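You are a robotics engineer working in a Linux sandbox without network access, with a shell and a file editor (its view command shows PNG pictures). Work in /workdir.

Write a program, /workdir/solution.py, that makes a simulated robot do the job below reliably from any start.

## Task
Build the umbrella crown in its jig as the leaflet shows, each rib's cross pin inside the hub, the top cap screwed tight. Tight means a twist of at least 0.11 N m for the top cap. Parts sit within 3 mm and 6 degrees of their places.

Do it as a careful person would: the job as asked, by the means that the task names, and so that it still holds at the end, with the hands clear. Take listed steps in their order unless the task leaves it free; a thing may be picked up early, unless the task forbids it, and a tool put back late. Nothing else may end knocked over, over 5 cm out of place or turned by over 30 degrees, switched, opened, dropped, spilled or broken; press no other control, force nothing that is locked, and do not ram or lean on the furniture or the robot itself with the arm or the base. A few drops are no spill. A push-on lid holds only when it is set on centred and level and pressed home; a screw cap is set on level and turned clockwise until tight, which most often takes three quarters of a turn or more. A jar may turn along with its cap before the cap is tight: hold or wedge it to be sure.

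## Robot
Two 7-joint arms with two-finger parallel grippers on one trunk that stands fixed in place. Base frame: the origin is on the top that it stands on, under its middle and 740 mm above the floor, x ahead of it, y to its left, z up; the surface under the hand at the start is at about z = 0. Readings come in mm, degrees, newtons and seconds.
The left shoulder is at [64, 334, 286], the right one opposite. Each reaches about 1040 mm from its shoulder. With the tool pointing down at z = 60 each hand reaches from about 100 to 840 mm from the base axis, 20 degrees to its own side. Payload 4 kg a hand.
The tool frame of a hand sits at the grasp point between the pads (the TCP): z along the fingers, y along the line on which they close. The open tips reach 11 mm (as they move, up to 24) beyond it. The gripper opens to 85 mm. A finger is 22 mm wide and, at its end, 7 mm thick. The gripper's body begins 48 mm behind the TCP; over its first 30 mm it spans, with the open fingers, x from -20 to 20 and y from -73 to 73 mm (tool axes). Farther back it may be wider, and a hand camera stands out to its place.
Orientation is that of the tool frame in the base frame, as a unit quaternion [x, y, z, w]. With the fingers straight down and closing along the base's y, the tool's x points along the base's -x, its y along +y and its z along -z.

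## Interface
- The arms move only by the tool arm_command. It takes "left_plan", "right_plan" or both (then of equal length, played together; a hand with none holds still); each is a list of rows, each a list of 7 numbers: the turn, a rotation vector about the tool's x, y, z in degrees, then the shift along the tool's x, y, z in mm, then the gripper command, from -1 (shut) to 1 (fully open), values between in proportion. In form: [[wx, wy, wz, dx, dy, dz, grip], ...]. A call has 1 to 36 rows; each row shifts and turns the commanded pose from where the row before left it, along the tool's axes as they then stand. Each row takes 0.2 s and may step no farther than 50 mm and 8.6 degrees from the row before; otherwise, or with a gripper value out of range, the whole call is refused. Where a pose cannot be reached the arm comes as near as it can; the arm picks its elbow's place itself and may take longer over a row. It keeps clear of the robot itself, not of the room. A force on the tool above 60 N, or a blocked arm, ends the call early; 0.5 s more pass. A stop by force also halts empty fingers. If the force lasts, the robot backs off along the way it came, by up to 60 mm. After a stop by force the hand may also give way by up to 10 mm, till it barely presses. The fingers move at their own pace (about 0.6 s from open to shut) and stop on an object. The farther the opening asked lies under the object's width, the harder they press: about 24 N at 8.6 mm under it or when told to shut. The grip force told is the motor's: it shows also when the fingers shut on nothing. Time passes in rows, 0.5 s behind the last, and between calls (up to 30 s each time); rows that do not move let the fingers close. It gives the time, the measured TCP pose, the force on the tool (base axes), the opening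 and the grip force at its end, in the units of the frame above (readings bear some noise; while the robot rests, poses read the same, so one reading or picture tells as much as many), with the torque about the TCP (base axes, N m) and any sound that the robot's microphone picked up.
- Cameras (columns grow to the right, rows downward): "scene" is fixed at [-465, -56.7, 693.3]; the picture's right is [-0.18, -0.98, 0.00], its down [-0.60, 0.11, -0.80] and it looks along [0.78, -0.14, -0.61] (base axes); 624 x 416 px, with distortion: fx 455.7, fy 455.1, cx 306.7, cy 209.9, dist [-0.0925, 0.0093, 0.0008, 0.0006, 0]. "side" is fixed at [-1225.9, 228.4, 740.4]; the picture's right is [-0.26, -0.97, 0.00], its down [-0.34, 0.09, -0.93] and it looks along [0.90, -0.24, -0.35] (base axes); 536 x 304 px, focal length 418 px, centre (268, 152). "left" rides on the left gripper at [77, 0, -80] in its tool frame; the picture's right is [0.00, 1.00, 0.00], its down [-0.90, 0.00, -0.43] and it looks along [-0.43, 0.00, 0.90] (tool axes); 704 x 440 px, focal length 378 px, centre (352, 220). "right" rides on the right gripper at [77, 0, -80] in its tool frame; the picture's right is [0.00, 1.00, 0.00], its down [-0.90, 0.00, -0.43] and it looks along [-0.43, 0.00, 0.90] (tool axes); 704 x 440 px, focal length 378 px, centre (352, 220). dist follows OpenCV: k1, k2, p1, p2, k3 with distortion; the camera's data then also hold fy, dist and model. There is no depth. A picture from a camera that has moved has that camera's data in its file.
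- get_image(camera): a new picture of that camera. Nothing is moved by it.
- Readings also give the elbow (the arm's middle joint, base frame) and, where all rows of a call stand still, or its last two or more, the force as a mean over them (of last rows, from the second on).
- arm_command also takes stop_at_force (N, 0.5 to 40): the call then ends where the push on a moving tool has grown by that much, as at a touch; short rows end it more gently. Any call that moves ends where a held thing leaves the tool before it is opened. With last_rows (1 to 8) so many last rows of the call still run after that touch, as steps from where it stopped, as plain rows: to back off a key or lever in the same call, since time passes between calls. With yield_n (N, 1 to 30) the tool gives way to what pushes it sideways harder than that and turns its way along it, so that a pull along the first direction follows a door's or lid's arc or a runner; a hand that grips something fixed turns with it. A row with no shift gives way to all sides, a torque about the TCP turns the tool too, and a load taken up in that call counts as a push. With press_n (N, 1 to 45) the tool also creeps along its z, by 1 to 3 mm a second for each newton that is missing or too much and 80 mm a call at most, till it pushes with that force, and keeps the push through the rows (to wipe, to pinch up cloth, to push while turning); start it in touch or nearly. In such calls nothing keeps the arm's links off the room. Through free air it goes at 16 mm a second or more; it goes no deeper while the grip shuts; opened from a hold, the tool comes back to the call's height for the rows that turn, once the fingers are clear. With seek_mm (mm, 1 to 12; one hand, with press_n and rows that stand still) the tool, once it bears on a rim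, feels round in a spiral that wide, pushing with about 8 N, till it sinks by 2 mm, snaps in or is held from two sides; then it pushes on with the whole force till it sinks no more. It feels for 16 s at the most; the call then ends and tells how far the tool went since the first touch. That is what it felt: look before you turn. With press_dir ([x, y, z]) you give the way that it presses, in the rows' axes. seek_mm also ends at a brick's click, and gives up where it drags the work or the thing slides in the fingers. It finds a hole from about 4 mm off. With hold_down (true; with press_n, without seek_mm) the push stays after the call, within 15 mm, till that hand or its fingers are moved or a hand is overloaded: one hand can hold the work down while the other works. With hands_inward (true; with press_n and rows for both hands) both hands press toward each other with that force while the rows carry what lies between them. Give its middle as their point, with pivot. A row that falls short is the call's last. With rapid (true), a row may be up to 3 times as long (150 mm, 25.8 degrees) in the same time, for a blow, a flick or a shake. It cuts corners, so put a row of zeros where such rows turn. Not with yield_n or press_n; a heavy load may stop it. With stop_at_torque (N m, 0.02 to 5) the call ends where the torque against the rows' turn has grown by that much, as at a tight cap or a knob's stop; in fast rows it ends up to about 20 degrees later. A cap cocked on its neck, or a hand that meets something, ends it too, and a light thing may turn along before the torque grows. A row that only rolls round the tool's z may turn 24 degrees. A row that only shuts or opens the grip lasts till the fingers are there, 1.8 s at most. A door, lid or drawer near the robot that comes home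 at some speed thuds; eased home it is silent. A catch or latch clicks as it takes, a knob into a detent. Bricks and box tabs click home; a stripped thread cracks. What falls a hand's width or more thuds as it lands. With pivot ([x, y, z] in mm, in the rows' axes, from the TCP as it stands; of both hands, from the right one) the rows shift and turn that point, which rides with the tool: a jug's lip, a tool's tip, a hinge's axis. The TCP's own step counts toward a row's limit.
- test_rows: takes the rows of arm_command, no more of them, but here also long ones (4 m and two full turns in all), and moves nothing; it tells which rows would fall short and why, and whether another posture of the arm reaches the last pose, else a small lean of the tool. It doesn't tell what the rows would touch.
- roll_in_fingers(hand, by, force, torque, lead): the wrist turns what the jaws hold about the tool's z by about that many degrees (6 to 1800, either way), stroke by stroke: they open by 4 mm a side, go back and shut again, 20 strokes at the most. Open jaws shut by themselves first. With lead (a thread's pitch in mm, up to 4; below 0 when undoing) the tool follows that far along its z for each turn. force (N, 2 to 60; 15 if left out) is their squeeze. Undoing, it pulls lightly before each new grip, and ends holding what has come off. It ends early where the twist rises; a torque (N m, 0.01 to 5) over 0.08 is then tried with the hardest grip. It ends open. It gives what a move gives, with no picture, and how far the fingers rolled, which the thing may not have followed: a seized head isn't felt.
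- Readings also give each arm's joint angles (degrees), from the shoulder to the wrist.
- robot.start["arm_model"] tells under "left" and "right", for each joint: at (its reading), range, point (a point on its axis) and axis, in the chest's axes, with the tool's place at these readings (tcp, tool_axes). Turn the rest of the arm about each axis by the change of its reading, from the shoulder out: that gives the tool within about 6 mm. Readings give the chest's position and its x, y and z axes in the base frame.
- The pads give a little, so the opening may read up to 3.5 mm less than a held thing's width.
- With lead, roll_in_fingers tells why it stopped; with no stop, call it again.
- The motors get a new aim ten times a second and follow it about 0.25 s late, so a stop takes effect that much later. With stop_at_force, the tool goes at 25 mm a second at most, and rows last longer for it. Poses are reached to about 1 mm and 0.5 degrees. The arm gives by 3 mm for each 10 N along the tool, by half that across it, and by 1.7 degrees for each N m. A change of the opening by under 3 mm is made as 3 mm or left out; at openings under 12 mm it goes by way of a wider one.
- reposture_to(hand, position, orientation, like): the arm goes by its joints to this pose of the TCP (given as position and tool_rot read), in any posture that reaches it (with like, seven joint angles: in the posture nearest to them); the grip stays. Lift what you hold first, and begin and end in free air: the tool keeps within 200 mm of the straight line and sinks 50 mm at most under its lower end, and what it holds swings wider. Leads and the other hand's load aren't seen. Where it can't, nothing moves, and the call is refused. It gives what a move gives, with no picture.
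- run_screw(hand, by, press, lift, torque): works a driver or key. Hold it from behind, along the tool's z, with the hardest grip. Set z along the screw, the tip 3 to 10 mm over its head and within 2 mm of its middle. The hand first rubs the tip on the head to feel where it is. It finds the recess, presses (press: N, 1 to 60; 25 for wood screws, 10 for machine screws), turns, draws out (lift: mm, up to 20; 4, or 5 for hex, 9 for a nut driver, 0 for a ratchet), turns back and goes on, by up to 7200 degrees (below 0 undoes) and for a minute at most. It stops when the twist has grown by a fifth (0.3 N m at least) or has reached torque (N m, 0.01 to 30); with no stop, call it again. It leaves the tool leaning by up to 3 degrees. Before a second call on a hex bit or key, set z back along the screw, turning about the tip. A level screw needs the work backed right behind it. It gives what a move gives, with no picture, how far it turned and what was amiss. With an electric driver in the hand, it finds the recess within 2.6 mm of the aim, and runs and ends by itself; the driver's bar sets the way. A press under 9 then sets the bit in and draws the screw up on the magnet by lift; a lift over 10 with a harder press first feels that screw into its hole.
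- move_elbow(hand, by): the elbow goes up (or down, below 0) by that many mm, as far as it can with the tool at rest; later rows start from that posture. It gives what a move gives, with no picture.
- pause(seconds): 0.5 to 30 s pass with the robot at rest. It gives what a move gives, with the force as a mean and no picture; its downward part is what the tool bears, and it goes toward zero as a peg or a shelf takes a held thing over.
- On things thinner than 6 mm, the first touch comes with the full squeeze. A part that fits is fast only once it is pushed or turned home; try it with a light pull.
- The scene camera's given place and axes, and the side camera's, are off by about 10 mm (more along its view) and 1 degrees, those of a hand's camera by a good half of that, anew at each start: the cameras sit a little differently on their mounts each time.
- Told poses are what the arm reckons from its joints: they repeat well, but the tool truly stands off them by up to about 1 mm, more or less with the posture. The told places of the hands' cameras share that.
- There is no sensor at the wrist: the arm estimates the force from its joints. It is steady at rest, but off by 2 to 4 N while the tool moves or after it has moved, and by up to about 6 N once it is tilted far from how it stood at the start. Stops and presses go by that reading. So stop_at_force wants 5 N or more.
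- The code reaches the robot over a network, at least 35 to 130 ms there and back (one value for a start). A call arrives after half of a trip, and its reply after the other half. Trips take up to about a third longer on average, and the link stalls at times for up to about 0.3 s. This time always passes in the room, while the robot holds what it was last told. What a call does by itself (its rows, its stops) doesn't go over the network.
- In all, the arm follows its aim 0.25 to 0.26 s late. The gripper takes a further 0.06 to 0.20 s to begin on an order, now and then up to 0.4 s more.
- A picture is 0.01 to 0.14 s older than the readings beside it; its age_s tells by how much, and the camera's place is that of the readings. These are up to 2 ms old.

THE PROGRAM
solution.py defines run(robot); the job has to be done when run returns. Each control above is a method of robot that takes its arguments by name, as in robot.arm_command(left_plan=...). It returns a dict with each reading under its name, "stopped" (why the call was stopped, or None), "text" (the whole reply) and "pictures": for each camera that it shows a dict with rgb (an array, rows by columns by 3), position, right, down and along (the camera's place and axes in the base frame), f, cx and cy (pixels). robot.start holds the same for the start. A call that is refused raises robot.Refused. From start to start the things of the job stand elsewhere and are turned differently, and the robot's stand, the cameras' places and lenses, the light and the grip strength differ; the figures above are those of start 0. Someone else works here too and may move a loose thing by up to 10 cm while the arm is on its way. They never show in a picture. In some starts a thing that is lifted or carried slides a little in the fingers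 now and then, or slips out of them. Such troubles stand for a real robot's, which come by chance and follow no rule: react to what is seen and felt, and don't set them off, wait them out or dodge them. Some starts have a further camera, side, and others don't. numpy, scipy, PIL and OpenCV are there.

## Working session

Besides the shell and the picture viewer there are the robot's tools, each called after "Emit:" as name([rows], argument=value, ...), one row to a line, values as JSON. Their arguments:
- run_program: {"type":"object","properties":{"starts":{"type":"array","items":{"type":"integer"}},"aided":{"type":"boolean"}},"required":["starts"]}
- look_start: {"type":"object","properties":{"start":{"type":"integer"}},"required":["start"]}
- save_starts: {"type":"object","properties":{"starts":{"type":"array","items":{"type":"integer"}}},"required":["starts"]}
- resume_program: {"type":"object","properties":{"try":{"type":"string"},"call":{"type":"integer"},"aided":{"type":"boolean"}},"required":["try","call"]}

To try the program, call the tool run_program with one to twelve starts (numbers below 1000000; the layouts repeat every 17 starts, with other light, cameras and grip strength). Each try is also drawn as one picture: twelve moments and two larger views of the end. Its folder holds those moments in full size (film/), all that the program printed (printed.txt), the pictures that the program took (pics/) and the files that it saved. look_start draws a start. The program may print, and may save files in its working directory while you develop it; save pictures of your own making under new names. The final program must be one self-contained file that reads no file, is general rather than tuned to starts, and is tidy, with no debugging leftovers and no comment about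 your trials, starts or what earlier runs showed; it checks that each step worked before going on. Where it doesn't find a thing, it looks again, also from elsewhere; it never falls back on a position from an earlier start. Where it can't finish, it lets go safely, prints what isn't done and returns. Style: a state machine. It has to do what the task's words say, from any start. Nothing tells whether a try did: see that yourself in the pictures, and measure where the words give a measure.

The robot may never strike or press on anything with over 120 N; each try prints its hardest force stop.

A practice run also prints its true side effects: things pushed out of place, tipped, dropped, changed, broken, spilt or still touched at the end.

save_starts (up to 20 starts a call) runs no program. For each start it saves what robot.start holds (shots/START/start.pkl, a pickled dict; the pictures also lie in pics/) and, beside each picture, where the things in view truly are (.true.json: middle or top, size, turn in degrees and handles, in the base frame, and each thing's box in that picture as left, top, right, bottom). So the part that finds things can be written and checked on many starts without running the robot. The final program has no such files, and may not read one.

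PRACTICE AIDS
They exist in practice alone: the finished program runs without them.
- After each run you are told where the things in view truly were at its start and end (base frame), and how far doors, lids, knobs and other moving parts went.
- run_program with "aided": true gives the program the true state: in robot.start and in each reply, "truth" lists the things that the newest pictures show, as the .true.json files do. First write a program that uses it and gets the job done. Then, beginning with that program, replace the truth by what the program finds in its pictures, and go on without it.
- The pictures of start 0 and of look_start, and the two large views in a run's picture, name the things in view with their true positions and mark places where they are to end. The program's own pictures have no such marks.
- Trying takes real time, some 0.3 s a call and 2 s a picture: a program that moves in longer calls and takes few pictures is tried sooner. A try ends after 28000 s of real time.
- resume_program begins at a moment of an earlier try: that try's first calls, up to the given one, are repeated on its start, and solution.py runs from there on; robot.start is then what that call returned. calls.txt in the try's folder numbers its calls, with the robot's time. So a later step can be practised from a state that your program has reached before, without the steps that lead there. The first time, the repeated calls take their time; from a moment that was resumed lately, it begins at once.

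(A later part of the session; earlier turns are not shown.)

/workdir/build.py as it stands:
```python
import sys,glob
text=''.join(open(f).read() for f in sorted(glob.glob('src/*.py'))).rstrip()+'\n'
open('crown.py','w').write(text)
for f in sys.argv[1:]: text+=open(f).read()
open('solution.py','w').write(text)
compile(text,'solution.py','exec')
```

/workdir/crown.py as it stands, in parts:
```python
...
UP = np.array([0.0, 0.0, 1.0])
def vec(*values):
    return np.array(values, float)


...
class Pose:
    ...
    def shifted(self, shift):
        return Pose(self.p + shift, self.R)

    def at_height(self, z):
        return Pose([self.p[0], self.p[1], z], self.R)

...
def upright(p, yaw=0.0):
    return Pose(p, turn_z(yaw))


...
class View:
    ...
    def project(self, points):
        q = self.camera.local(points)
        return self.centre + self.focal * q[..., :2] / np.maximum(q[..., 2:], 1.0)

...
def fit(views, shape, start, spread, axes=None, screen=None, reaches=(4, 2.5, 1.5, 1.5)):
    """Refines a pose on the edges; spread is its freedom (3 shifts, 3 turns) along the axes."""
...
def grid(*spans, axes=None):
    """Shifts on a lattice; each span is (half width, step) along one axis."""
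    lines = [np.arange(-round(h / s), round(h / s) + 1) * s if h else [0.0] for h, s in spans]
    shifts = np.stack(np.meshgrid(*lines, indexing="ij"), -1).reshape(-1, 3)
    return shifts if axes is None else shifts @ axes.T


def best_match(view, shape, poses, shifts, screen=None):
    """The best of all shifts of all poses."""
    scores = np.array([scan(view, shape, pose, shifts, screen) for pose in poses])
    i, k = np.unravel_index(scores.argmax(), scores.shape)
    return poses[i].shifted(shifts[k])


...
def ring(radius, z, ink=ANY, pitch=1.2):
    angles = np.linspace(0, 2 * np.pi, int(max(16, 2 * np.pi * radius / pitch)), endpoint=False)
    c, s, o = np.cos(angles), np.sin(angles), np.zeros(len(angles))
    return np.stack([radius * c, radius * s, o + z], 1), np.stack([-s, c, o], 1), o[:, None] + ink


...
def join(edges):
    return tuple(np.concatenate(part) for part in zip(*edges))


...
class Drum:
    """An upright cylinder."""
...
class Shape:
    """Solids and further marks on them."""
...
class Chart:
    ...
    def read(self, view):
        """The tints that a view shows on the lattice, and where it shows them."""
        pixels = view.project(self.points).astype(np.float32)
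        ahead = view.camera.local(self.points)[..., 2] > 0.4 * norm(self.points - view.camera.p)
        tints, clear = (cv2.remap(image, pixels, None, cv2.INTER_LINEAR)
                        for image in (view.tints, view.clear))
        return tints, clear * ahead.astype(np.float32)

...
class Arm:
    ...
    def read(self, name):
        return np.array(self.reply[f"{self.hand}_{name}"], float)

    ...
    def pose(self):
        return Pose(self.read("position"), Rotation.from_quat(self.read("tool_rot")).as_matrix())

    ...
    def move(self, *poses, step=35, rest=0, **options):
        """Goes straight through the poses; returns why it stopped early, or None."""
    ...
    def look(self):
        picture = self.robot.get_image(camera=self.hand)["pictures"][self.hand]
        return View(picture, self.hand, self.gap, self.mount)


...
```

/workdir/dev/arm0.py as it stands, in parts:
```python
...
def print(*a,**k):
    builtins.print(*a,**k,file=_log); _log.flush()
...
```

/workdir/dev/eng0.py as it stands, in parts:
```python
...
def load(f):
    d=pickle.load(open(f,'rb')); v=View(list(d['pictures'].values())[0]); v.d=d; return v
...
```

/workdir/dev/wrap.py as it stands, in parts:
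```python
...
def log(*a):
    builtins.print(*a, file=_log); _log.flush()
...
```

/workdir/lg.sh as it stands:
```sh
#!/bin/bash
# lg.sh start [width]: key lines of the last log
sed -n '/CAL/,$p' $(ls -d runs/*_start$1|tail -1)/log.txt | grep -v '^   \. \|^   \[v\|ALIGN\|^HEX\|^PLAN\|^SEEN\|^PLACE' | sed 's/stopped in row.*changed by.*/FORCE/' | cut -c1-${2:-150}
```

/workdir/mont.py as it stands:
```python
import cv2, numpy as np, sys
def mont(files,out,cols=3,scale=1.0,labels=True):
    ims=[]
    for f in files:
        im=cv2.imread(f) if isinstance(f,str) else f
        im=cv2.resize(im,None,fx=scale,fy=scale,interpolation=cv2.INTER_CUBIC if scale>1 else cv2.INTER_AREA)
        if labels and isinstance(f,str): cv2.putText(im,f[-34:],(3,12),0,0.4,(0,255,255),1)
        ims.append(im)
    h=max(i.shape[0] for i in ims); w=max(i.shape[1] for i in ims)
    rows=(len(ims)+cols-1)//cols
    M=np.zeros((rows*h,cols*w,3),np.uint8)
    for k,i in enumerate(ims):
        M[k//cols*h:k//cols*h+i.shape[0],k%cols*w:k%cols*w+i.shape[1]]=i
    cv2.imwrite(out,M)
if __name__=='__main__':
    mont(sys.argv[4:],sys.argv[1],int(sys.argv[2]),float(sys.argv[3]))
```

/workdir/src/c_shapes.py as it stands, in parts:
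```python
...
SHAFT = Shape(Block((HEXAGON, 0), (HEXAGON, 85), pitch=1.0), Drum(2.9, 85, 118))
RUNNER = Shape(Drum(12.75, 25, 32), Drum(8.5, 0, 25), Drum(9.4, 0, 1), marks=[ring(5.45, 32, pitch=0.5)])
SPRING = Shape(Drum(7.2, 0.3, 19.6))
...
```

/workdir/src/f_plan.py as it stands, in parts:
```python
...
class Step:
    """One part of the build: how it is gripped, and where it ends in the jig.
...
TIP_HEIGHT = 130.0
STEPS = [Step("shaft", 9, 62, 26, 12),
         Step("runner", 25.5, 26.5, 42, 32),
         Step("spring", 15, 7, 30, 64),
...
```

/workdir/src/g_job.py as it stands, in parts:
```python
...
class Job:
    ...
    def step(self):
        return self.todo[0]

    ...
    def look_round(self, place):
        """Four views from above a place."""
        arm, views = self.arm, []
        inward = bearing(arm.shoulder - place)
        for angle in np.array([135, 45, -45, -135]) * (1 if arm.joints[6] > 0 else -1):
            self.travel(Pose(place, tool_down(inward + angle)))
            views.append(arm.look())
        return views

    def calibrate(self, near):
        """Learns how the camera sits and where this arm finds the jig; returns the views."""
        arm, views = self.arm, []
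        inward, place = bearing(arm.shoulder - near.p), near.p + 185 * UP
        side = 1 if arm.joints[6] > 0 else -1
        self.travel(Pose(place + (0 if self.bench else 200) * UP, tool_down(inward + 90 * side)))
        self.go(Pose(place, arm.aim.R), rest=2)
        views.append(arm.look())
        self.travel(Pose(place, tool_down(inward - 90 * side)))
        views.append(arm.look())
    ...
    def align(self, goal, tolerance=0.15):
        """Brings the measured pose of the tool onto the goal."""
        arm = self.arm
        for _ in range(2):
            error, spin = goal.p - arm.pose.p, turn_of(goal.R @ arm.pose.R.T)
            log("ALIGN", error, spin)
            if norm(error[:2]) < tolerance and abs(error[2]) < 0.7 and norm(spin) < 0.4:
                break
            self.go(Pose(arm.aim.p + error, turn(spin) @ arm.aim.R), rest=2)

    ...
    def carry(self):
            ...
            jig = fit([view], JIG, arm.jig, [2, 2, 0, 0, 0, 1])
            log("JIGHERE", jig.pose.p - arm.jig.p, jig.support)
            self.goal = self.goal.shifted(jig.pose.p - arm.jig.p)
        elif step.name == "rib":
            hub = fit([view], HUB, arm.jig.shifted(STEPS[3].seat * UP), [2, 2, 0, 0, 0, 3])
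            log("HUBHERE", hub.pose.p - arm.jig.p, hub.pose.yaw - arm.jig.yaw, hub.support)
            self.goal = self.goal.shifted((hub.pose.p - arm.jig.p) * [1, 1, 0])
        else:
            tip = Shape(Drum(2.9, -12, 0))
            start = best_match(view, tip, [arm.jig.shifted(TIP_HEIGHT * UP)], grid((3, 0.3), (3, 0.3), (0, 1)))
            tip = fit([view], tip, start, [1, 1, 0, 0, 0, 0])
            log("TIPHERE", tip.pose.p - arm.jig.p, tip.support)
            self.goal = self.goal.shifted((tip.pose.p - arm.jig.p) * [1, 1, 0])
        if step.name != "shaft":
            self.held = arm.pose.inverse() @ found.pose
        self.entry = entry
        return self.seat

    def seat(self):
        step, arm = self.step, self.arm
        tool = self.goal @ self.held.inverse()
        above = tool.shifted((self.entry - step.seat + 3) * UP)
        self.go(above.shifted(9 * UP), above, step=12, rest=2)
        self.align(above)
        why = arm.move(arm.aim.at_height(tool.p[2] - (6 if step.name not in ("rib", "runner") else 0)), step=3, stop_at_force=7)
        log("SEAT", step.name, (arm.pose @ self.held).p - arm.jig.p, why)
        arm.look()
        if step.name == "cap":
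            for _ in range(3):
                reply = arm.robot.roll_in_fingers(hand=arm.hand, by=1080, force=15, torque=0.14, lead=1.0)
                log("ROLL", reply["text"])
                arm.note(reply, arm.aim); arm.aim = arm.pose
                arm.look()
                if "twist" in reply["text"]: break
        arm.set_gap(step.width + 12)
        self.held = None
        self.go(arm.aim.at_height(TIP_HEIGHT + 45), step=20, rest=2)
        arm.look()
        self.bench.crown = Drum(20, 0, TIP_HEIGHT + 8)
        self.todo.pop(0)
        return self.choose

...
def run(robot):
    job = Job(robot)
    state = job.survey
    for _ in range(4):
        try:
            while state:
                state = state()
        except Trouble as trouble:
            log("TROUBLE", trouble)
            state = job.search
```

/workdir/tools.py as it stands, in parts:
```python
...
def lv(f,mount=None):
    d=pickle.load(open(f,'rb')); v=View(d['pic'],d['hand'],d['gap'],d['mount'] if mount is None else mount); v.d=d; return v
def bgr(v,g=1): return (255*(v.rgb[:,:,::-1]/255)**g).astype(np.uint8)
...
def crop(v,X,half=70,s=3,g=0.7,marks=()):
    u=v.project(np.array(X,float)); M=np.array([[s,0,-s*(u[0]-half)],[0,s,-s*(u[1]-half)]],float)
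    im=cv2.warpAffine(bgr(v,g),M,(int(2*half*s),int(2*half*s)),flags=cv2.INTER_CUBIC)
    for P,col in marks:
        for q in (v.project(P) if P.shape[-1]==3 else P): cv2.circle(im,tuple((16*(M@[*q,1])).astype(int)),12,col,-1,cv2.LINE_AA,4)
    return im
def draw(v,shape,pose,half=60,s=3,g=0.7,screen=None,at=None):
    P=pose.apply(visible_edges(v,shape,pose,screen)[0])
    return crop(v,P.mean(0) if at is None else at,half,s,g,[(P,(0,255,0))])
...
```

View /workdir/start0/pics/000_scene.png

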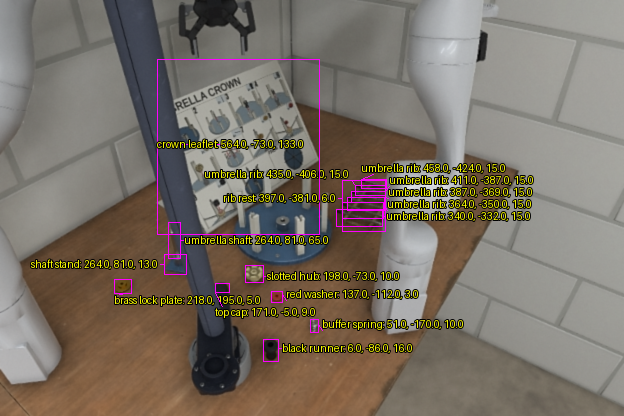

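```bash
cd /workdir && tail -45 runs/016_start6/log.txt | cut -c1-220; cat runs/016_start6/calls.txt | tail -30 | cut -c1-150; ls runs/016_start6
```

```text
   . l t182.4 aim [321.05 150.9  260.  ] y-150 t1 err [0.35 0.4  0.1 ] F[-0.1 -0.3  0.5] g84.8 q[ 32   4  -2 111   0  64 -64]  
   . l t193.2 aim [320.8 150.5 260. ] y10 t0 err [-0.3 -0.3 -0.5] F[-0.1 -0.1 -1.6] g84.8 q[ 32   5  -3 111   0  64 135]  
   . l t194.4 aim [320.8 150.5 260. ] y10 t0 err [-0.3 -0.3 -0.4] F[-0.1 -0.2 -1.3] g84.8 q[ 32   5  -3 111   0  64 135]  
   [v022] left [320.93 151.03 259.53]
   . l t199.9 aim [320.8 150.5 260. ] y100 t0 err [ 0.1 -0.3 -0.2] F[-0.8  0.1  0.1] g84.8 q[ 35   5   1 111   0  64  46]  
   . l t201.2 aim [320.8 150.5 260. ] y100 t0 err [ 0.1 -0.3 -0.1] F[-0.8 -0.4  0.2] g84.8 q[ 35   5   1 111   0  64  46]  
   [v023] left [321.07 151.02 260.01]
   . l t206.6 aim [320.8 150.5 260. ] y-170 t0 err [-0.4 -0.4  0. ] F[1.2 0.7 0.2] g84.8 q[ 38   4   5 111  -1  64 -44]  
   . l t207.9 aim [320.8 150.5 260. ] y-170 t0 err [-0.4 -0.4 -0.1] F[0.9 0.7 0.4] g84.8 q[ 38   4   5 111  -1  64 -44]  
   [v024] left [320.76 150.96 260.2 ]
   . l t213.4 aim [320.8 150.5 260. ] y-80 t0 err [-0.4 -0.3 -0.1] F[-0.9  0.6 -0.2] g84.8 q[  35    4    1  111    0   64 -134]  
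   . l t214.6 aim [320.8 150.5 260. ] y-80 t0 err [-0.4 -0.3 -0.2] F[-1.1  0.7 -0.3] g84.8 q[  35    4    1  111    0   64 -134]  
   [v025] left [320.78 150.92 259.93]
STEP runner None
TROUBLE no hand can grip it
   . l t216.8 aim [320.8 150.5 260. ] y-80 t0 err [-0.4 -0.3 -0.2] F[-0.7  0.5 -0.1] g84.8 q[  35    4    1  111    0   64 -134]  
   . l t231.2 aim [320.4 150.2 260. ] y10 t0 err [-0.2 -0.5 -0.6] F[-0.3 -0.6  0.3] g84.8 q[ 32   5  -3 111   0  64 134]  
   . l t232.4 aim [320.4 150.2 260. ] y10 t0 err [-0.2 -0.5 -0.6] F[-0.4 -0.8  0.2] g84.8 q[ 32   5  -3 111   0  64 134]  
   [v026] left [320.56 150.45 259.41]
   . l t237.9 aim [320.4 150.2 260. ] y100 t0 err [-0.3  0.  -0.4] F[-0.7  1.7  1.1] g84.8 q[ 35   4   1 111   0  64  46]  
   . l t239.2 aim [320.4 150.2 260. ] y100 t0 err [-0.3  0.  -0.4] F[-0.7  1.8  1.1] g84.8 q[ 35   4   1 111   0  64  46]  
   [v027] left [320.2  150.97 259.63]
   . l t244.7 aim [320.4 150.2 260. ] y-170 t0 err [-0.2 -0.3 -0.2] F[-1.4  1.1  0. ] g84.8 q[ 38   4   4 111   0  64 -44]  
   . l t245.9 aim [320.4 150.2 260. ] y-170 t0 err [-0.2 -0.3 -0.2] F[-1.5  1.5  0.2] g84.8 q[ 38   4   4 111   0  64 -44]  
   [v028] left [320.55 150.75 259.79]
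   . l t251.4 aim [320.4 150.2 260. ] y-80 t0 err [-0.2 -0.1 -0.3] F[-0.7  1.8 -0.1] g84.8 q[  35    4    0  111    0   64 -135]  
   . l t252.6 aim [320.4 150.2 260. ] y-80 t0 err [-0.2 -0.1 -0.4] F[-0.2  1.7 -0.1] g84.8 q[  35    4    0  111    0   64 -135]  
   [v029] left [320.73 150.87 259.71]
STEP runner None
TROUBLE no hand can grip it
   . l t254.8 aim [320.4 150.2 260. ] y-80 t0 err [-0.2 -0.1 -0.4] F[-0.5  1.8  0. ] g84.8 q[  35    4    0  111    0   64 -135]  
   . l t269.2 aim [320.2 150.1 260. ] y10 t0 err [-0.2 -0.1 -0.4] F[0.6 0.3 0.6] g84.8 q[ 30   4  -5 111   0  64 135]  
   . l t270.4 aim [320.2 150.1 260. ] y10 t0 err [-0.2 -0.1 -0.4] F[0.7 0.3 0.5] g84.8 q[ 30   4  -5 111   0  64 135]  
   [v030] left [320.49 150.8  259.97]
   . l t276.0 aim [320.2 150.1 260. ] y100 t0 err [ 0.2 -0.2 -0.1] F[-0.4  1.2  0.6] g84.8 q[ 34   5  -1 111   0  65  45]  
   . l t277.2 aim [320.2 150.1 260. ] y100 t0 err [ 0.2 -0.2  0. ] F[-0.5  1.3  0.6] g84.8 q[ 34   5  -1 111   0  65  45]  
   [v031] left [320.61 150.75 259.97]
   . l t282.7 aim [320.2 150.1 260. ] y-170 t0 err [ 0.1  0.1 -0.4] F[ 0.6  0.7 -0.4] g84.8 q[ 37   4   3 111   0  64 -44]  
   . l t284.0 aim [320.2 150.1 260. ] y-170 t0 err [ 0.1  0.1 -0.4] F[ 0.7  0.8 -0.5] g84.8 q[ 37   4   3 111   0  64 -44]  
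   [v032] left [320.59 150.97 259.86]
   . l t289.5 aim [320.2 150.1 260. ] y-80 t0 err [-0.1  0.1 -0.5] F[0.6 0.8 0.2] g84.8 q[  41    4    7  111    0   64 -134]  
   . l t290.7 aim [320.2 150.1 260. ] y-80 t0 err [-0.1  0.1 -0.5] F[0.6 0.9 0.3] g84.8 q[  41    4    7  111    0   64 -134]  
   [v033] left [320.47 150.77 259.54]
STEP runner None
TROUBLE no hand can grip it
89 208.0 s get_image
90 213.4 s reposture_to
91 214.6 s arm_command
92 214.7 s get_image
93 216.8 s arm_command
94 231.2 s reposture_to
95 232.4 s arm_command
96 232.6 s get_image
97 237.9 s reposture_to
98 239.2 s arm_command
99 239.3 s get_image
100 244.7 s reposture_to
101 245.9 s arm_command
102 246.0 s get_image
103 251.4 s reposture_to
104 252.6 s arm_command
105 252.8 s get_image
106 254.8 s arm_command
107 269.2 s reposture_to
108 270.4 s arm_command
109 270.6 s get_image
110 276.0 s reposture_to
111 277.2 s arm_command
112 277.3 s get_image
113 282.7 s reposture_to
114 284.0 s arm_command
115 284.1 s get_image
116 289.5 s reposture_to
117 290.7 s arm_command
118 290.8 s get_image
calls.txt
film
film.png
log.txt
pics
printed.txt
solution.py
v000.pkl
v001.pkl
v002.pkl
v003.pkl
v004.pkl
v005.pkl
v006.pkl
v007.pkl
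v008.pkl
v009.pkl
v010.pkl
v011.pkl
v012.pkl
v013.pkl
v014.pkl
v015.pkl
v016.pkl
v017.pkl
v018.pkl
v019.pkl
v020.pkl
v021.pkl
v022.pkl
v023.pkl
v024.pkl
v025.pkl
v026.pkl
v027.pkl
v028.pkl
v029.pkl
v030.pkl
v031.pkl
v032.pkl
v033.pkl
```

```bash
cd /workdir && python3 -c "
import pickle
T=pickle.load(open('v/truth.pkl','rb'))
print(type(T), type(T[0]))
print(T[0])
"; cat lay.py | head -40
```

```text
<class 'dict'> <class 'list'>
[{'name': 'umbrella shaft', 'centre': [264.0, 81.0, 65.0], 'size': [10.0, 9.0, 118.0], 'yaw': -23.0, 'tilt': 0, 'foot_top_z': [6.0, 124.0]}, {'name': 'black runner', 'centre': [6.0, -86.0, 16.0], 'size': [26.0, 26.0, 32.0], 'yaw': -57.0, 'tilt': 0, 'foot_top_z': [0.0, 32.0]}, {'name': 'buffer spring', 'centre': [51.0, -170.0, 10.0], 'size': [15.0, 15.0, 20.0], 'yaw': 46.0, 'tilt': 0, 'foot_top_z': [0.0, 20.0]}, {'name': 'slotted hub', 'centre': [198.0, -73.0, 10.0], 'size': [36.0, 36.0, 21.0], 'yaw': -38.0, 'tilt': 0, 'foot_top_z': [0.0, 21.0]}, {'name': 'brass lock plate', 'centre': [218.0, 195.0, 5.0], 'size': [34.0, 34.0, 9.0], 'yaw': 147.0, 'tilt': 0, 'foot_top_z': [0.0, 9.0]}, {'name': 'red washer', 'centre': [137.0, -112.0, 3.0], 'size': [22.0, 22.0, 6.0], 'yaw': -130.0, 'tilt': 0, 'foot_top_z': [0.0, 6.0]}, {'name': 'umbrella rib', 'centre': [340.0, -332.0, 15.0], 'size': [113.0, 7.0, 6.0], 'yaw': 53.0, 'tilt': 0, 'foot_top_z': [11.0, 18.0], 'box': [81, 0, 131, 34]}, {'name': 'umbrella rib', 'centre': [364.0, -350.0, 15.0], 'size': [113.0, 7.0, 6.0], 'yaw': 51.0, 'tilt': 0, 'foot_top_z': [11.0, 18.0], 'box': [33, 0, 119, 60]}, {'name': 'umbrella rib', 'centre': [387.0, -369.0, 15.0], 'size': [113.0, 7.0, 6.0], 'yaw': 52.0, 'tilt': 0, 'foot_top_z': [11.0, 18.0], 'box': [0, 6, 108, 82]}, {'name': 'umbrella rib', 'centre': [411.0, -387.0,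 15.0], 'size': [113.0, 7.0, 6.0], 'yaw': 54.0, 'tilt': 0, 'foot_top_z': [11.0, 18.0], 'box': [0, 38, 99, 103]}, {'name': 'umbrella rib', 'centre': [435.0, -406.0, 15.0], 'size': [113.0, 7.0, 6.0], 'yaw': 52.0, 'tilt': 0, 'foot_top_z': [11.0, 18.0], 'box': [0, 65, 88, 125]}, {'name': 'umbrella rib', 'centre': [458.0, -424.0, 15.0], 'size': [113.0, 7.0, 6.0], 'yaw': 51.0, 'tilt': 0, 'foot_top_z': [11.0, 18.0], 'box': [0, 92, 79, 146]}, {'name': 'top cap', 'centre': [171.0, -5.0, 9.0], 'size': [28.0, 28.0, 18.0], 'yaw': 116.0, 'tilt': 0, 'foot_top_z': [0.0, 18.0]}, {'name': 'crown leaflet', 'centre': [564.0, -73.0, 133.0], 'size': [420.0, 193.0, 265.0], 'yaw': -49.0, 'tilt': 0, 'foot_top_z': [0.0, 265.0], 'box': [175, 10, 657, 440]}, {'name': 'rib rest', 'centre': [397.0, -381.0, 6.0], 'size': [184.0, 72.0, 12.0], 'yaw': -38.0, 'tilt': 0, 'foot_top_z': [0.0, 12.0], 'box': [0, 0, 121, 141]}, {'name': 'shaft stand', 'centre': [264.0, 81.0, 13.0], 'size': [48.0, 48.0, 26.0], 'yaw': -23.0, 'tilt': 0, 'foot_top_z': [0.0, 26.0]}]
import json,glob,pickle,sys,numpy as np
def things(s):
    T={}
    for f in glob.glob(f'shots/{s}/pics/*.true.json'):
        for t in json.load(open(f))['things']:
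            T[(t['name'],tuple(t['centre']))]=t
    return list(T.values())
if __name__=='__main__':
  for s in range(9,17):
    d=pickle.load(open(f'shots/{s}/start.pkl','rb'))
    T=things(s)
    print(s,'L',d['left_position'],'R',d['right_position'],list(d['pictures']), 'base',d['arm_model']['left']['point'][0],d['arm_model']['right']['point'][0],d['chest position'])
    print('   ','; '.join(f"{t['name'].split()[-1]} {t['centre'][0]:.0f},{t['centre'][1]:.0f},{t['centre'][2]:.0f}/{t.get('yaw',999):.0f}" for t in sorted(T,key=lambda t:t['name']) if t['name']!='umbrella rib'))
    print('    ribs',[ (t['centre'][0],t['centre'][1],t.get('yaw',999)) for t in T if t['name']=='umbrella rib'][:2], {(t['name'].split()[-1],tuple(t['size'])) for t in T if s in(1,2)})
```

```bash
cd /workdir && python3 -c "
import pickle
T=pickle.load(open('v/truth.pkl','rb'))
for k in sorted(T):
    d={}
    for t in T[k]:
        d.setdefault(t['name'].split()[-1],t)
    print(k,' '.join(f\"{n}({t['centre'][0]:.0f},{t['centre'][1]:.0f})\" for n,t in d.items() if n not in('rib','stand')))
"; grep -n "" runs/016_start6/log.txt | sed -n '/STEP runner/,/TROUBLE/p' | head -40 | cut -c1-200; cat runs/016_start6/printed.txt
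```

```text
0 shaft(264,81) runner(6,-86) spring(51,-170) hub(198,-73) plate(218,195) washer(137,-112) cap(171,-5) leaflet(564,-73) rest(397,-381)
1 shaft(238,249) runner(149,498) spring(302,296) hub(114,7) plate(138,114) washer(383,244) cap(390,404) leaflet(549,91) rest(240,-123)
2 shaft(172,19) runner(255,33) spring(167,107) hub(190,-227) plate(197,206) washer(301,135) cap(61,-163) leaflet(602,-37) rest(439,-405)
3 shaft(173,291) runner(177,487) spring(369,201) hub(140,45) plate(266,315) washer(374,414) cap(368,32) leaflet(522,239) rest(334,-106)
4 shaft(281,287) runner(339,516) spring(357,300) hub(178,180) plate(415,264) washer(143,504) cap(289,395) leaflet(567,28) rest(271,-180)
5 shaft(287,300) runner(219,469) spring(343,228) hub(395,354) plate(175,392) washer(258,230) cap(118,147) leaflet(504,94) rest(164,-172)
6 shaft(293,408) runner(413,378) spring(354,339) hub(418,524) plate(524,450) washer(203,354) cap(394,457) leaflet(612,135) rest(194,-51)
7 shaft(336,318) runner(47,454) spring(445,203) hub(487,338) plate(325,226) washer(128,204) cap(145,77) leaflet(576,75) rest(220,-122)
8 shaft(359,304) runner(153,304) spring(136,195) hub(181,53) plate(193,584) washer(433,526) cap(336,407) leaflet(532,175) rest(279,-88)
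9 shaft(291,297) runner(210,391) spring(373,455) hub(196,170) plate(455,133) washer(350,543) cap(207,308) leaflet(617,74) rest(311,-134)
10 shaft(266,317) runner(421,508) spring(93,406) hub(375,208) plate(177,332) washer(511,382) cap(350,386) leaflet(550,117) rest(296,-138)
11 shaft(284,324) runner(180,267) spring(162,462) hub(238,18) plate(347,251) washer(112,202) cap(370,472) leaflet(520,128) rest(170,-131)
12 shaft(359,249) runner(293,235) spring(260,304) hub(235,1) plate(438,238) washer(88,87) cap(324,423) rest(251,-156) leaflet(604,133)
13 shaft(302,253) runner(407,218) spring(127,420) hub(283,448) plate(175,170) washer(258,342) cap(408,276) leaflet(577,96) rest(269,-142)
14 shaft(421,341) runner(451,215) spring(384,409) hub(209,141) plate(141,535) washer(321,293) cap(276,341) leaflet(626,255) rest(191,-74)
15 shaft(297,319) runner(325,398) spring(421,390) hub(459,6) plate(218,529) washer(268,392) cap(542,421) leaflet(617,74) rest(203,-44)
16 shaft(303,396) runner(380,422) spring(435,219) hub(55,207) plate(337,323) washer(233,423) cap(197,482) rest(279,-89) leaflet(605,158)
83:STEP runner None
84:PLAN left [413.77 379.4   50.51] -105.0 0.0 [ -8.  19.   0. 117.   0.  44. -67.] 40.95474388363049
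85:   . l t159.8 aim [331.  155.6 200. ] y-150 t0 err [0.3 0.2 0. ] F[-0.7  1.2 -0.8] g42.0 q[ 32  10  -1 117   0  53 -62]  
86:   . l t162.3 aim [413.77 379.4  200.  ] y-105 t0 err [0.13 1.1  0.  ] F[0.8 0.3 1. ] g42.0 q[ -7  14   2 112  -1  54 -66]  
87:   . l t163.9 aim [413.77 379.4  146.01] y-105 t0 err [-0.27 -0.   -0.11] F[-1.2 -0.3  0.8] g42.0 q[ -7  19   2 117  -1  44 -66]  
88:   [v018] left [413.85 380.03 145.87]
89:REFIND [([414.5, 379.9, 0.0], 0.0, 0.53)]
90:PLAN left [414.5  379.93  50.51] -105.0 0.0 [ -8.  20.   0. 117.   0.  44. -67.] 41.64303959313659
91:   . l t166.7 aim [414.5  379.93  76.01] y-105 t0 err [-0.4  -0.03 -0.31] F[-0.2  1.9  0.3] g42.0 q[ -7  28   2 122  -2  30 -65]  
92:   [v019] left [414.55 380.65  75.65]
93:REFIND [([414.7, 380.2, 0.0], 0.0, 0.36)]
94:   . l t168.2 aim [414.66 380.16  56.51] y-105 t0 err [ 0.04 -0.16 -0.41] F[-1.  -0.6  1.9] g42.0 q[ -8  31   0 122  -1  27 -66]  
95:ALIGN [-0.04  0.16  0.41] [0.09 0.07 0.11]
96:   . l t169.6 aim [414.62 380.32  50.92] y-105 t0 err [ 0.28  0.28 -0.52] F[-0.8 -0.8  2.4] g42.0 q[ -8  32   0 122  -1  26 -66]  
97:   . l t171.0 aim [414.62 380.32  50.92] y-105 t0 err [ 0.38  0.28 -0.22] F[-0.5 -0.8  3.1] g25.6 q[ -8  32   0 122  -1  26 -66]  
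98:   [v020] left [415.27 381.06  50.73]
99:GRIP 25.6 held [-0.45  0.34 50.7 ] [ 0.61 -0.17  0.  ] 0.0 0.6308799765061359
100:   . l t172.6 aim [414.62 380.32  80.92] y-105 t0 err [-0.02  0.28  0.38] F[-0.3 -0.4 -0.6] g25.6 q[ -8  28   1 121  -1  31 -66]  
101:PLACE [331.09 156.46  82.7 ] -150.04926879537817 [ 32.   8.   0. 115.  -0.  57. -62.] 26.705791728187336
102:   . l t174.5 aim [414.62 380.32 222.75] y-105 t0 err [-1.02 -0.12 -0.05] F[0.4 0.7 0. ] g25.2 q[ -7  12   2 109  -1  58 -66]  
103:   . l t177.3 aim [296.44 136.54 222.75] y-150 t0 err [-0.34  0.06  0.05] F[ 0.7  2.3 -0.4] g25.2 q[ 35   6  -4 117   0  57 -69]  
104:   . l t178.6 aim [296.43 136.49 192.75] y-150 t0 err [ 0.37  0.11 -0.25] F[-0.3 -0.3  0.6] g25.2 q[ 35   9  -4 121   0  51 -69]  
105:   [v021] left [296.79 137.29 192.79]
106:HOVER [-0.25 -0.74  0.  ] 0.08117887672090685 0.6201052716730063
107:TIPHERE [  3.36   2.49 130.  ] 0.8107912085273049
108:   . l t179.7 aim [335.16 158.42 183.7 ] y-150 t0 err [-14.56  -7.92   9.2 ] F[-0.6 -1.   0.3] g0.0 q[ 32  10  -2 119   0  51 -64] stopped in row 3 (left hand): the held thing left the tool; the c
109:TROUBLE the left arm stopped: stopped in row 3 (left hand): the held thing left the tool; the commanded pose is now the measured one
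124:STEP runner None
125:TROUBLE no hand can grip it
139:STEP runner None
140:TROUBLE no hand can grip it
154:STEP runner None
155:TROUBLE no hand can grip it
```

```bash
cd /workdir && python3 -c "
from tools import *
v=lv('runs/016_start6/v021.pkl')
j=vec(331,156.2,0)
print(v.project(j+130*UP), v.project(j+97*UP))
a=cv2.resize(bgr(v,0.8),None,fx=1,fy=1)
b=crop(v,j+120*UP,55,4,0.8,[(np.array([j+130*UP,j+97*UP]),(0,0,255))])
cv2.imwrite('v/a.png',np.hstack([a,b]))
"
```

```text
[357.87 158.92] [355.8  138.13]
```

View /workdir/v/a.png

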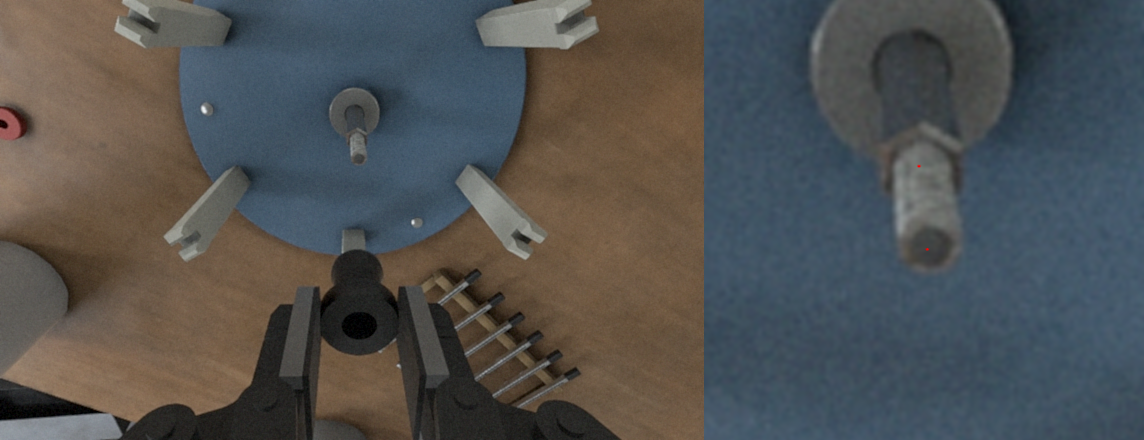

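```bash
cd /workdir && python3 - <<'E'
from tools import *
v=lv('runs/016_start6/v021.pkl')
j=upright(vec(331,156.2,0),-150)
for r,z,rt in ((2.9,-0.8,2.1),(3.0,-1,2.0),(3.1,-1,2.0),(3.05,-1.2,1.9)):
    tip=Shape(Drum(r,-28,z),marks=[ring(rt,0,pitch=0.5)])
    st=best_match(v,tip,[j.shifted(130*UP)],grid((2.4,0.3),(2.4,0.3),(0,1)))
    f=fit([v],tip,st,[1,1,0,0,0,0],reaches=(2,1.5,1.5))
    print(r,z,rt,st.p-j.p,f.pose.p-j.p,f.support,f.count)
cv2.imwrite('v/a.png',draw(v,tip,f.pose,30,8))
E
```

```text
2.9 -0.8 2.1 [  0.3   0.  130. ] [  0.48   0.1  130.  ] 0.743670941413717 94
3.0 -1 2.0 [  0.3   0.  130. ] [  0.37  -0.04 130.  ] 0.9236673108993039 93
3.1 -1 2.0 [  0.3   0.  130. ] [  0.35  -0.07 130.  ] 0.9350981194485899 93
3.05 -1.2 1.9 [  0.3   0.  130. ] [  0.34  -0.07 130.  ] 0.9334812368665422 91
```

View /workdir/v/a.png

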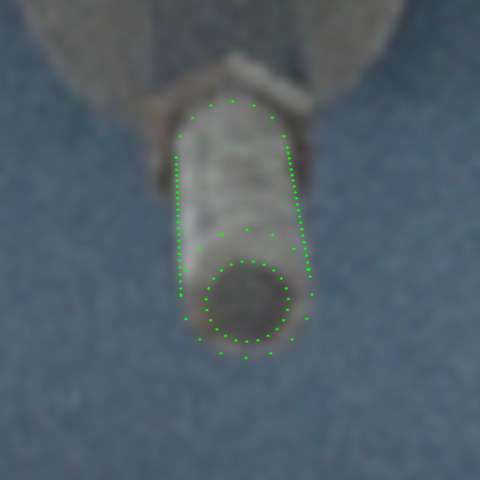

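```bash
cd /workdir && python3 - <<'E'
import re
s=open('src/c_shapes.py').read()
s=s.replace('''RUNNER = Shape(''','''TIP = Shape(Drum(3.05, -9, -1.1), marks=[ring(2, 0, pitch=0.5)])
RUNNER = Shape(''',1)
open('src/c_shapes.py','w').write(s)
s=open('src/f_plan.py').read()
s=s.replace('Step("runner", 25.5, 26.5, 42, 32)','Step("runner", 25.5, 22, 42, 32)')
open('src/f_plan.py','w').write(s)
s=open('src/g_job.py').read()
s=s.replace('''            tip = Shape(Drum(2.9, -12, 0))
            start = best_match(view, tip, [arm.jig.shifted(TIP_HEIGHT * UP)], grid((3, 0.3), (3, 0.3), (0, 1)))
            tip = fit([view], tip, start, [1, 1, 0, 0, 0, 0])''','''            start = best_match(view, TIP, [arm.jig.shifted(TIP_HEIGHT * UP)], grid((2.4, 0.3), (2.4, 0.3), (0, 1)))
            tip = fit([view], TIP, start, [1, 1, 0, 0, 0, 0], reaches=(2, 1.5, 1.5))''')
s=s.replace('''        why = arm.move(arm.aim.at_height(tool.p[2] - (6 if step.name not in ("rib", "runner") else 0)), step=3, stop_at_force=7)
        log("SEAT", step.name, (arm.pose @ self.held).p - arm.jig.p, why)
        arm.look()
''','''        arm.look()
        end = tool.p[2] + {"rib": 0, "runner": 6}.get(step.name, -6)
        why = arm.move(arm.aim.at_height(end), step=3, stop_at_force=7)
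        log("SEAT", step.name, (arm.pose @ self.held).p - arm.jig.p, why)
        arm.look()
        if why and (arm.pose @ self.held).p[2] > step.seat + (8 if step.name in ("runner", "cap") else 2.5):
            why = arm.move(rest=2, press_n=8, seek_mm=2)
            arm.aim = arm.pose
            log("SEEK", (arm.pose @ self.held).p - arm.jig.p, arm.reply["text"].split("\\n")[0], why)
            arm.look()
''')
s=s.replace('''    for _ in range(4):
        try:''','''    for _ in range(2):
        try:''')
open('src/g_job.py','w').write(s)
E
python3 build.py dev/wrap.py
```

```text
(no output)
```

Emit:
run_program(starts=[23,14,15])

```text
start 23: the program ran to its end; ended at 759 s after 353 calls; force stops 0; side effects: cr seal is still touched; picture: runs/017_start23/film.png
truly, at the start (base frame, mm): umbrella shaft middle [293.0, 407.0, 65.0], turned -125.0 degrees; black runner middle [414.0, 378.0, 16.0], turned -159.0 degrees; buffer spring middle [354.0, 339.0, 10.0], turned 27.0 degrees; slotted hub middle [418.0, 524.0, 10.0], turned -55.0 degrees; brass lock plate middle [524.0, 449.0, 5.0], turned -114.0 degrees; red washer middle [203.0, 354.0, 3.0], turned -109.0 degrees; umbrella rib middle [218.0, 20.0, 15.0], turned -14.0 degrees; umbrella rib middle [210.0, -9.0, 15.0], turned -16.0 degrees; umbrella rib middle [202.0, -38.0, 15.0], turned -15.0 degrees; umbrella rib middle [194.0, -67.0, 15.0], turned -14.0 degrees; umbrella rib middle [186.0, -96.0, 15.0], turned -15.0 degrees; umbrella rib middle [178.0, -125.0, 15.0], turned -16.0 degrees; top cap middle [394.0, 457.0, 9.0], turned -12.0 degrees; crown leaflet middle [612.0, 135.0, 133.0], turned -85.0 degrees; shaft stand middle [293.0, 407.0, 13.0], turned -125.0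 degrees; rib rest middle [194.0, -52.0, 6.0], turned -105.0 degrees
truly, at the end (base frame, mm): umbrella shaft middle [330.0, 155.0, 71.0], turned 150.0 degrees; black runner middle [330.0, 155.0, 50.0], turned 148.0 degrees; buffer spring middle [330.0, 155.0, 76.0], turned -25.0 degrees; slotted hub middle [330.0, 155.0, 98.0], turned -90.0 degrees; brass lock plate middle [331.0, 155.0, 113.0], turned -174.0 degrees; red washer middle [203.0, 355.0, 34.0], turned -109.0 degrees; umbrella rib middle [385.0, 187.0, 106.0], turned 30.0 degrees; umbrella rib middle [275.0, 123.0, 106.0], turned -150.0 degrees; umbrella rib middle [330.0, 218.0, 106.0], turned 90.0 degrees; umbrella rib middle [385.0, 123.0, 106.0], turned -30.0 degrees; umbrella rib middle [275.0, 186.0, 106.0], turned 150.0 degrees; umbrella rib middle [330.0, 91.0, 106.0], turned -90.0 degrees; top cap middle [394.0, 457.0, 9.0], turned -12.0 degrees; shaft stand middle [293.0, 407.0, 13.0], turned -125.0 degrees; rib rest middle [194.0, -52.0, 6.0], turned -105.0 degrees

start 14: the program ran to its end; ended at 272 s after 131 calls; force stops 0; side effects: none; picture: runs/017_start14/film.png
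truly, at the start (base frame, mm): umbrella shaft middle [421.0, 341.0, 65.0], turned -109.0 degrees; black runner middle [451.0, 215.0, 16.0], turned 173.0 degrees; buffer spring middle [384.0, 409.0, 10.0], turned 21.0 degrees; slotted hub middle [209.0, 141.0, 10.0], turned 156.0 degrees; brass lock plate middle [141.0, 535.0, 5.0], turned -73.0 degrees; red washer middle [321.0, 293.0, 3.0], turned 53.0 degrees; umbrella rib middle [153.0, -9.0, 15.0], turned 34.0 degrees; umbrella rib middle [170.0, -34.0, 15.0], turned 32.0 degrees; umbrella rib middle [186.0, -59.0, 15.0], turned 33.0 degrees; umbrella rib middle [202.0, -85.0, 15.0], turned 34.0 degrees; umbrella rib middle [218.0, -110.0, 15.0], turned 33.0 degrees; umbrella rib middle [235.0, -135.0, 15.0], turned 32.0 degrees; top cap middle [276.0, 341.0, 9.0], turned -80.0 degrees; shaft stand middle [421.0, 341.0, 13.0], turned -109.0 degrees; crown leaflet middle [626.0, 255.0, 133.0], turned -88.0 degrees; rib rest middle [191.0, -74.0, 6.0], turned -57.0 degrees
truly, at the end (base frame, mm): umbrella shaft middle [330.0, 155.0, 71.0], turned -150.0 degrees; black runner middle [330.0, 155.0, 50.0], turned 143.0 degrees; buffer spring middle [330.0, 155.0, 76.0], turned -39.0 degrees; slotted hub middle [209.0, 141.0, 10.0], turned 156.0 degrees; brass lock plate middle [141.0, 535.0, 5.0], turned -73.0 degrees; red washer middle [321.0, 293.0, 3.0], turned 53.0 degrees; umbrella rib middle [153.0, -9.0, 15.0], turned 34.0 degrees; umbrella rib middle [170.0, -34.0, 15.0], turned 32.0 degrees; umbrella rib middle [186.0, -59.0, 15.0], turned 33.0 degrees; umbrella rib middle [202.0, -85.0, 15.0], turned 34.0 degrees; umbrella rib middle [218.0, -110.0, 15.0], turned 33.0 degrees; umbrella rib middle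 [235.0, -135.0, 15.0], turned 32.0 degrees; top cap middle [276.0, 341.0, 9.0], turned -80.0 degrees; shaft stand middle [421.0, 341.0, 13.0], turned -109.0 degrees; rib rest middle [191.0, -74.0, 6.0], turned -57.0 degrees; crown leaflet middle [626.0, 255.0, 133.0], turned -88.0 degrees

start 15: the program ran to its end; ended at 206 s after 89 calls; force stops 0; side effects: none; picture: runs/017_start15/film.png
truly, at the start (base frame, mm): umbrella shaft middle [297.0, 319.0, 65.0], turned -100.0 degrees; black runner middle [325.0, 398.0, 16.0], turned 63.0 degrees; buffer spring middle [421.0, 390.0, 10.0], turned 96.0 degrees; slotted hub middle [459.0, 6.0, 10.0], turned -145.0 degrees; brass lock plate middle [218.0, 529.0, 5.0], turned 121.0 degrees; red washer middle [268.0, 392.0, 3.0], turned -58.0 degrees; umbrella rib middle [222.0, 29.0, 15.0], turned -10.0 degrees; umbrella rib middle [216.0, -1.0, 15.0], turned -12.0 degrees; umbrella rib middle [210.0, -30.0, 15.0], turned -11.0 degrees; umbrella rib middle [204.0, -59.0, 15.0], turned -10.0 degrees; umbrella rib middle [198.0, -89.0, 15.0], turned -11.0 degrees; umbrella rib middle [192.0, -118.0, 15.0], turned -12.0 degrees; top cap middle [542.0, 421.0, 9.0], turned 119.0 degrees; crown leaflet middle [617.0, 74.0, 133.0], turned -91.0 degrees; rib rest middle [203.0, -44.0, 6.0], turned -101.0 degrees; shaft stand middle [297.0, 319.0, 13.0], turned -100.0 degrees
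truly, at the end (base frame, mm): umbrella shaft middle [330.0, 155.0, 71.0], turned -151.0 degrees; black runner middle [327.0, 212.0, 28.0], turned 76.0 degrees; buffer spring middle [421.0, 390.0, 10.0], turned 96.0 degrees; slotted hub middle [459.0, 6.0, 10.0], turned -145.0 degrees; brass lock plate middle [218.0, 529.0, 5.0], turned 121.0 degrees; red washer middle [268.0, 392.0, 3.0], turned -58.0 degrees; umbrella rib middle [222.0, 29.0, 15.0], turned -10.0 degrees; umbrella rib middle [216.0, -1.0, 15.0], turned -12.0 degrees; umbrella rib middle [210.0, -30.0, 15.0], turned -11.0 degrees; umbrella rib middle [204.0, -59.0, 15.0], turned -10.0 degrees; umbrella rib middle [198.0, -89.0, 15.0], turned -11.0 degrees; umbrella rib middle [192.0, -118.0, 15.0], turned -12.0 degrees; top cap middle [542.0, 421.0, 9.0], turned 119.0 degrees; shaft stand middle [297.0, 319.0, 13.0], turned -100.0 degrees; crown leaflet middle [617.0, 74.0, 133.0], turned -91.0 degrees; rib rest middle [203.0, -44.0, 6.0], turned -101.0 degrees
truly, parts that move: white tip turns from 0 (shut) to 90 (open) degrees: -5 at the start, -5 to -5 on the way, -5 at the end
```

```bash
cd /workdir && ./lg.sh 23 130 | grep -v REFIND; echo; ./lg.sh 14 | grep -v REFIND; echo; ./lg.sh 15
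```

```text
CAL left [10.63 -5.93  0.23 -0.27  0.26 -0.7 ] [330.99 154.2    0.  ] 29.737415851481607 0.9645128282368113
STEP shaft None
SHAFT [294.56 407.28   6.  ] 55.83243471513948 0.49406652120607236
SHAFT [294.63 406.68   6.  ] 114.82918632595883 0.4925532283655519
GRIP 8.7 held [ 0.07  0.   86.  ] [ 0.  0. -0.] 0.0 0.36293009259709025
HOVER [ 0.75  0.36 -0.  ] 0.5853794504268525 0.6942866519146167
JIGHERE [ 0.32 -0.15  0.  ] 0.8868454779939682
SEAT shaft [-0.83 -0.04 11.1 ] FORCE
STEP runner None
GRIP 25.7 held [-0.15  1.28 45.6 ] [ 1.51 -0.63  0.  ] 0.0 0.6019085444387842
HOVER [ 0.84 -0.54  0.  ] 0.3939585105893568 0.6214188923070461
TIPHERE [  0.46   0.07 130.  ] 0.7520123653724545
SEAT runner [ 0.23  0.13 37.  ] None
STEP spring None
GRIP 13.9 held [-0.26  1.21 30.6 ] [ 0.71 -0.43  0.  ] 0.0 0.603448275862069
HOVER [ 0.21  0.69 -0.  ] 0.24559909961065018 0.5420512008666992
TIPHERE [  0.57  -0.   130.  ] 0.839675329552322
SEAT spring [ 1.18 -0.31 66.01] FORCE
STEP hub None
GRIP 36.0 held [-0.12  0.1  32.9 ] [0.15 0.25 0.  ] 0.5637028462163949 0.24869755911971228
HOVER [-0.34  1.25  0.  ] 0.38784880524352683 0.6024204472946041
TIPHERE [  0.64   0.02 130.  ] 0.849228479041428
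SEAT hub [ 1.52 -0.   87.7 ] FORCE
SEEK [ 2.07  0.54 87.4 ] time: 271.4 None
STEP rib 0
TROUBLE no hand can grip it
STEP rib 0
GRIP 3.7 held [-12.15   0.82  23.53] [0.1 0.6 0. ] 0.20421584060242992 0.8179216865819858
HOVER [ 0.43 -1.25  0.  ] 0.1831735559313615 0.6773465724039466
HUBHERE [-0.49  0.23 84.  ] -1.2577690126697867 0.43596400697492416
SEAT rib [ 55.26  31.8  102.58] FORCE
SEEK [ 55.77  33.06 102.05] time: 368.5 None
STEP rib 1
GRIP 3.7 held [-11.8    0.24  22.8 ] [-0.06  0.4   0.  ] 0.06430278521908761 0.676894738618325
HOVER [ 0.99 -0.97 -0.  ] 0.10739750155096456 0.6134422969885786
HUBHERE [-0.43 -0.36 84.  ] 0.2666537500189641 0.40137670016570237
SEAT rib [  0.1   63.61 102.8 ] FORCE
SEEK [ -0.82  65.1  102.17] time: 413.8 None
STEP rib 2
GRIP 3.7 held [-12.71   0.55  23.5 ] [0.38 0.88 0.  ] 0.13948579418377172 0.6853826279693268
HOVER [-0.25 -0.46 -0.  ] 0.2040240547573595 0.6419753086419753
HUBHERE [-0.66  0.43 84.  ] 0.2811678733446392 0.2673962053455262
SEAT rib [-56.58  33.34 107.94] FORCE
SEEK [-55.97  31.59 101.69] time: 466.9 None
STEP rib 3
GRIP 3.7 held [-11.6    0.31  24.16] [0.23 0.7  0.  ] 0.16890571124218923 0.7552742921247253
HOVER [0.52 0.73 0.  ] 0.12152907021148353 0.6235294117647059
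HUBHERE [ 0.27 -0.5  84.  ] 0.31139933594253577 0.4352960620167776
SEAT rib [-55.97 -32.58 103.65] FORCE
SEEK [-57.06 -34.15 103.  ] time: 526.7 None
STEP rib 4
GRIP 3.7 held [-11.84   0.53  23.5 ] [-0.05  0.91  0.  ] -0.03673156903008845 0.6862533085036165
HOVER [ 0.15  0.83 -0.  ] 0.1617774250478623 0.584238200946407
HUBHERE [-0.37  0.08 84.  ] 0.5415285991811771 0.39196083299627116
SEAT rib [  0.2  -64.08 103.44] FORCE
SEEK [ -0.51 -66.13 102.52] time: 591.5 None
STEP rib 5
GRIP 3.7 held [-11.69   0.37  23.1 ] [ 0.12 -0.07  0.  ] 0.2227786331562953 0.6705882352941176
HOVER [0.15 0.08 0.  ] 0.08100140865212548 0.6321847119047254
HUBHERE [-0.51 -0.35 84.  ] 0.35807603576854774 0.27875029517069133
SEAT rib [ 55.31 -32.74 102.79] FORCE
SEEK [ 56.31 -33.92 102.45] time: 656.0 None
STEP plate None
GRIP 16.1 held [ 0.7   0.71 29.1 ] [0.75 1.54 0.  ] 0.0 0.8585968896567104
HOVER [0.59 0.58 0.  ] 0.49251352178578495 0.8534011251955147
TIPHERE [  0.91  -0.27 130.  ] 0.7253285204777952
SEAT plate [  1.94  -0.94 108.22] FORCE
SEEK [  2.08   0.47 108.02] time: 704.1 None
STEP washer None
CAL right [-1.82  1.83 11.52 -0.12 -0.34  0.22] [330.15 155.23   0.  ] 29.939444539613167 0.8440813028991433
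GRIP 22.0 held [ 0.35 -0.   25.2 ] [0.3  0.64 0.  ] 0.0 0.22750253446640506
TROUBLE there is no free way for the hand

CAL left [ 0.1  -5.55 -7.3  -0.12  0.11  1.  ] [331.01 155.64   0.  ] 30.133047994623105 0.9465223535302832
STEP shaft None
SHAFT [421.36 342.38   6.  ] 72.61040520603875 0.46833971512219136
SHAFT [421.57 341.59   6.  ] 133.1914403592478 0.64073934660724
GRIP 8.8 held [-0.33  0.   86.2 ] [-0.11  0.03  0.  ] 0.0 0.5152228419845168
HOVER [ 0.76  0.22 -0.  ] 0.6440654220998345 0.7957182239424362
JIGHERE [ 0.18 -0.11  0.  ] 0.9200970543660647
SEAT shaft [ 0.06 -0.34 11.9 ] FORCE
STEP runner None
TROUBLE lost
STEP runner None
GRIP 25.6 held [ 0.69 -0.15 46.5 ] [ 0.02 -0.69  0.  ] 0.0 0.6710399968283517
HOVER [-0.26  0.14  0.  ] 0.500138237243928 0.6696060737955227
TIPHERE [ -0.54  -0.42 130.  ] 0.8959826254075574
SEAT runner [-0.43  0.39 37.  ] None
STEP spring None
GRIP 14.4 held [-0.84 -0.6  31.  ] [0.42 0.19 0.  ] 0.0 0.6416130479559841
HOVER [-0.45  0.22 -0.  ] 0.12274899159282246 0.7176459194701394
TIPHERE [ -0.98  -0.44 130.  ] 0.9023765517819312
SEAT spring [-1.06 -0.04 99.71] FORCE
SEEK [-0.99 -1.08 65.18] time: 269.0 stopped in row 2 (left hand): it sank and bears again, or is held from two sides; the commanded pose is now the m
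STEP hub None
TROUBLE there is no free way for the hand

CAL left [-0.18 -6.31  3.92  0.21  0.26  0.66] [329.65 154.4    0.  ] 30.05793509361797 0.9689750239254549
STEP shaft None
REFIND [([296.9, 318.3, 0.0], 80.0, 0.25)]
SHAFT [296.73 317.22   6.  ] 80.01808842016936 0.5977524903597752
REFIND [([297.1, 318.6, 0.0], 80.0, 0.22)]
SHAFT [297.14 317.89   6.  ] 82.23027597653348 0.639045764864977
GRIP 9.2 held [20.7  -0.   85.06] [-0.19  0.03 -0.  ] 0.0 0.5511373054627782
HOVER [ 0.16  0.94 -0.03] 0.47773247691958975 0.6671896632734712
JIGHERE [ 0.05 -0.01  0.  ] 0.8596110336826764
SEAT shaft [-0.39  0.33 12.2 ] FORCE
STEP runner None
REFIND [([325.5, 398.3, 0.0], 0.0, 0.8)]
REFIND [([325.5, 398.5, 0.0], 0.0, 0.41)]
GRIP 26.0 held [ 0.04  0.12 47.1 ] [0.06 0.12 0.  ] 0.0 0.6365161335902657
   SWING FAILED [290.78 144.25 219.03] [ 39.   5.   0. 119.   0.  56. -54.] stopped (left hand): the held thing left the tool; the commanded pose is n
TROUBLE the left arm stopped: stopped (left hand): the held thing left the tool; the commanded pose is now the measured one
STEP runner None
TROUBLE no hand can grip it
```

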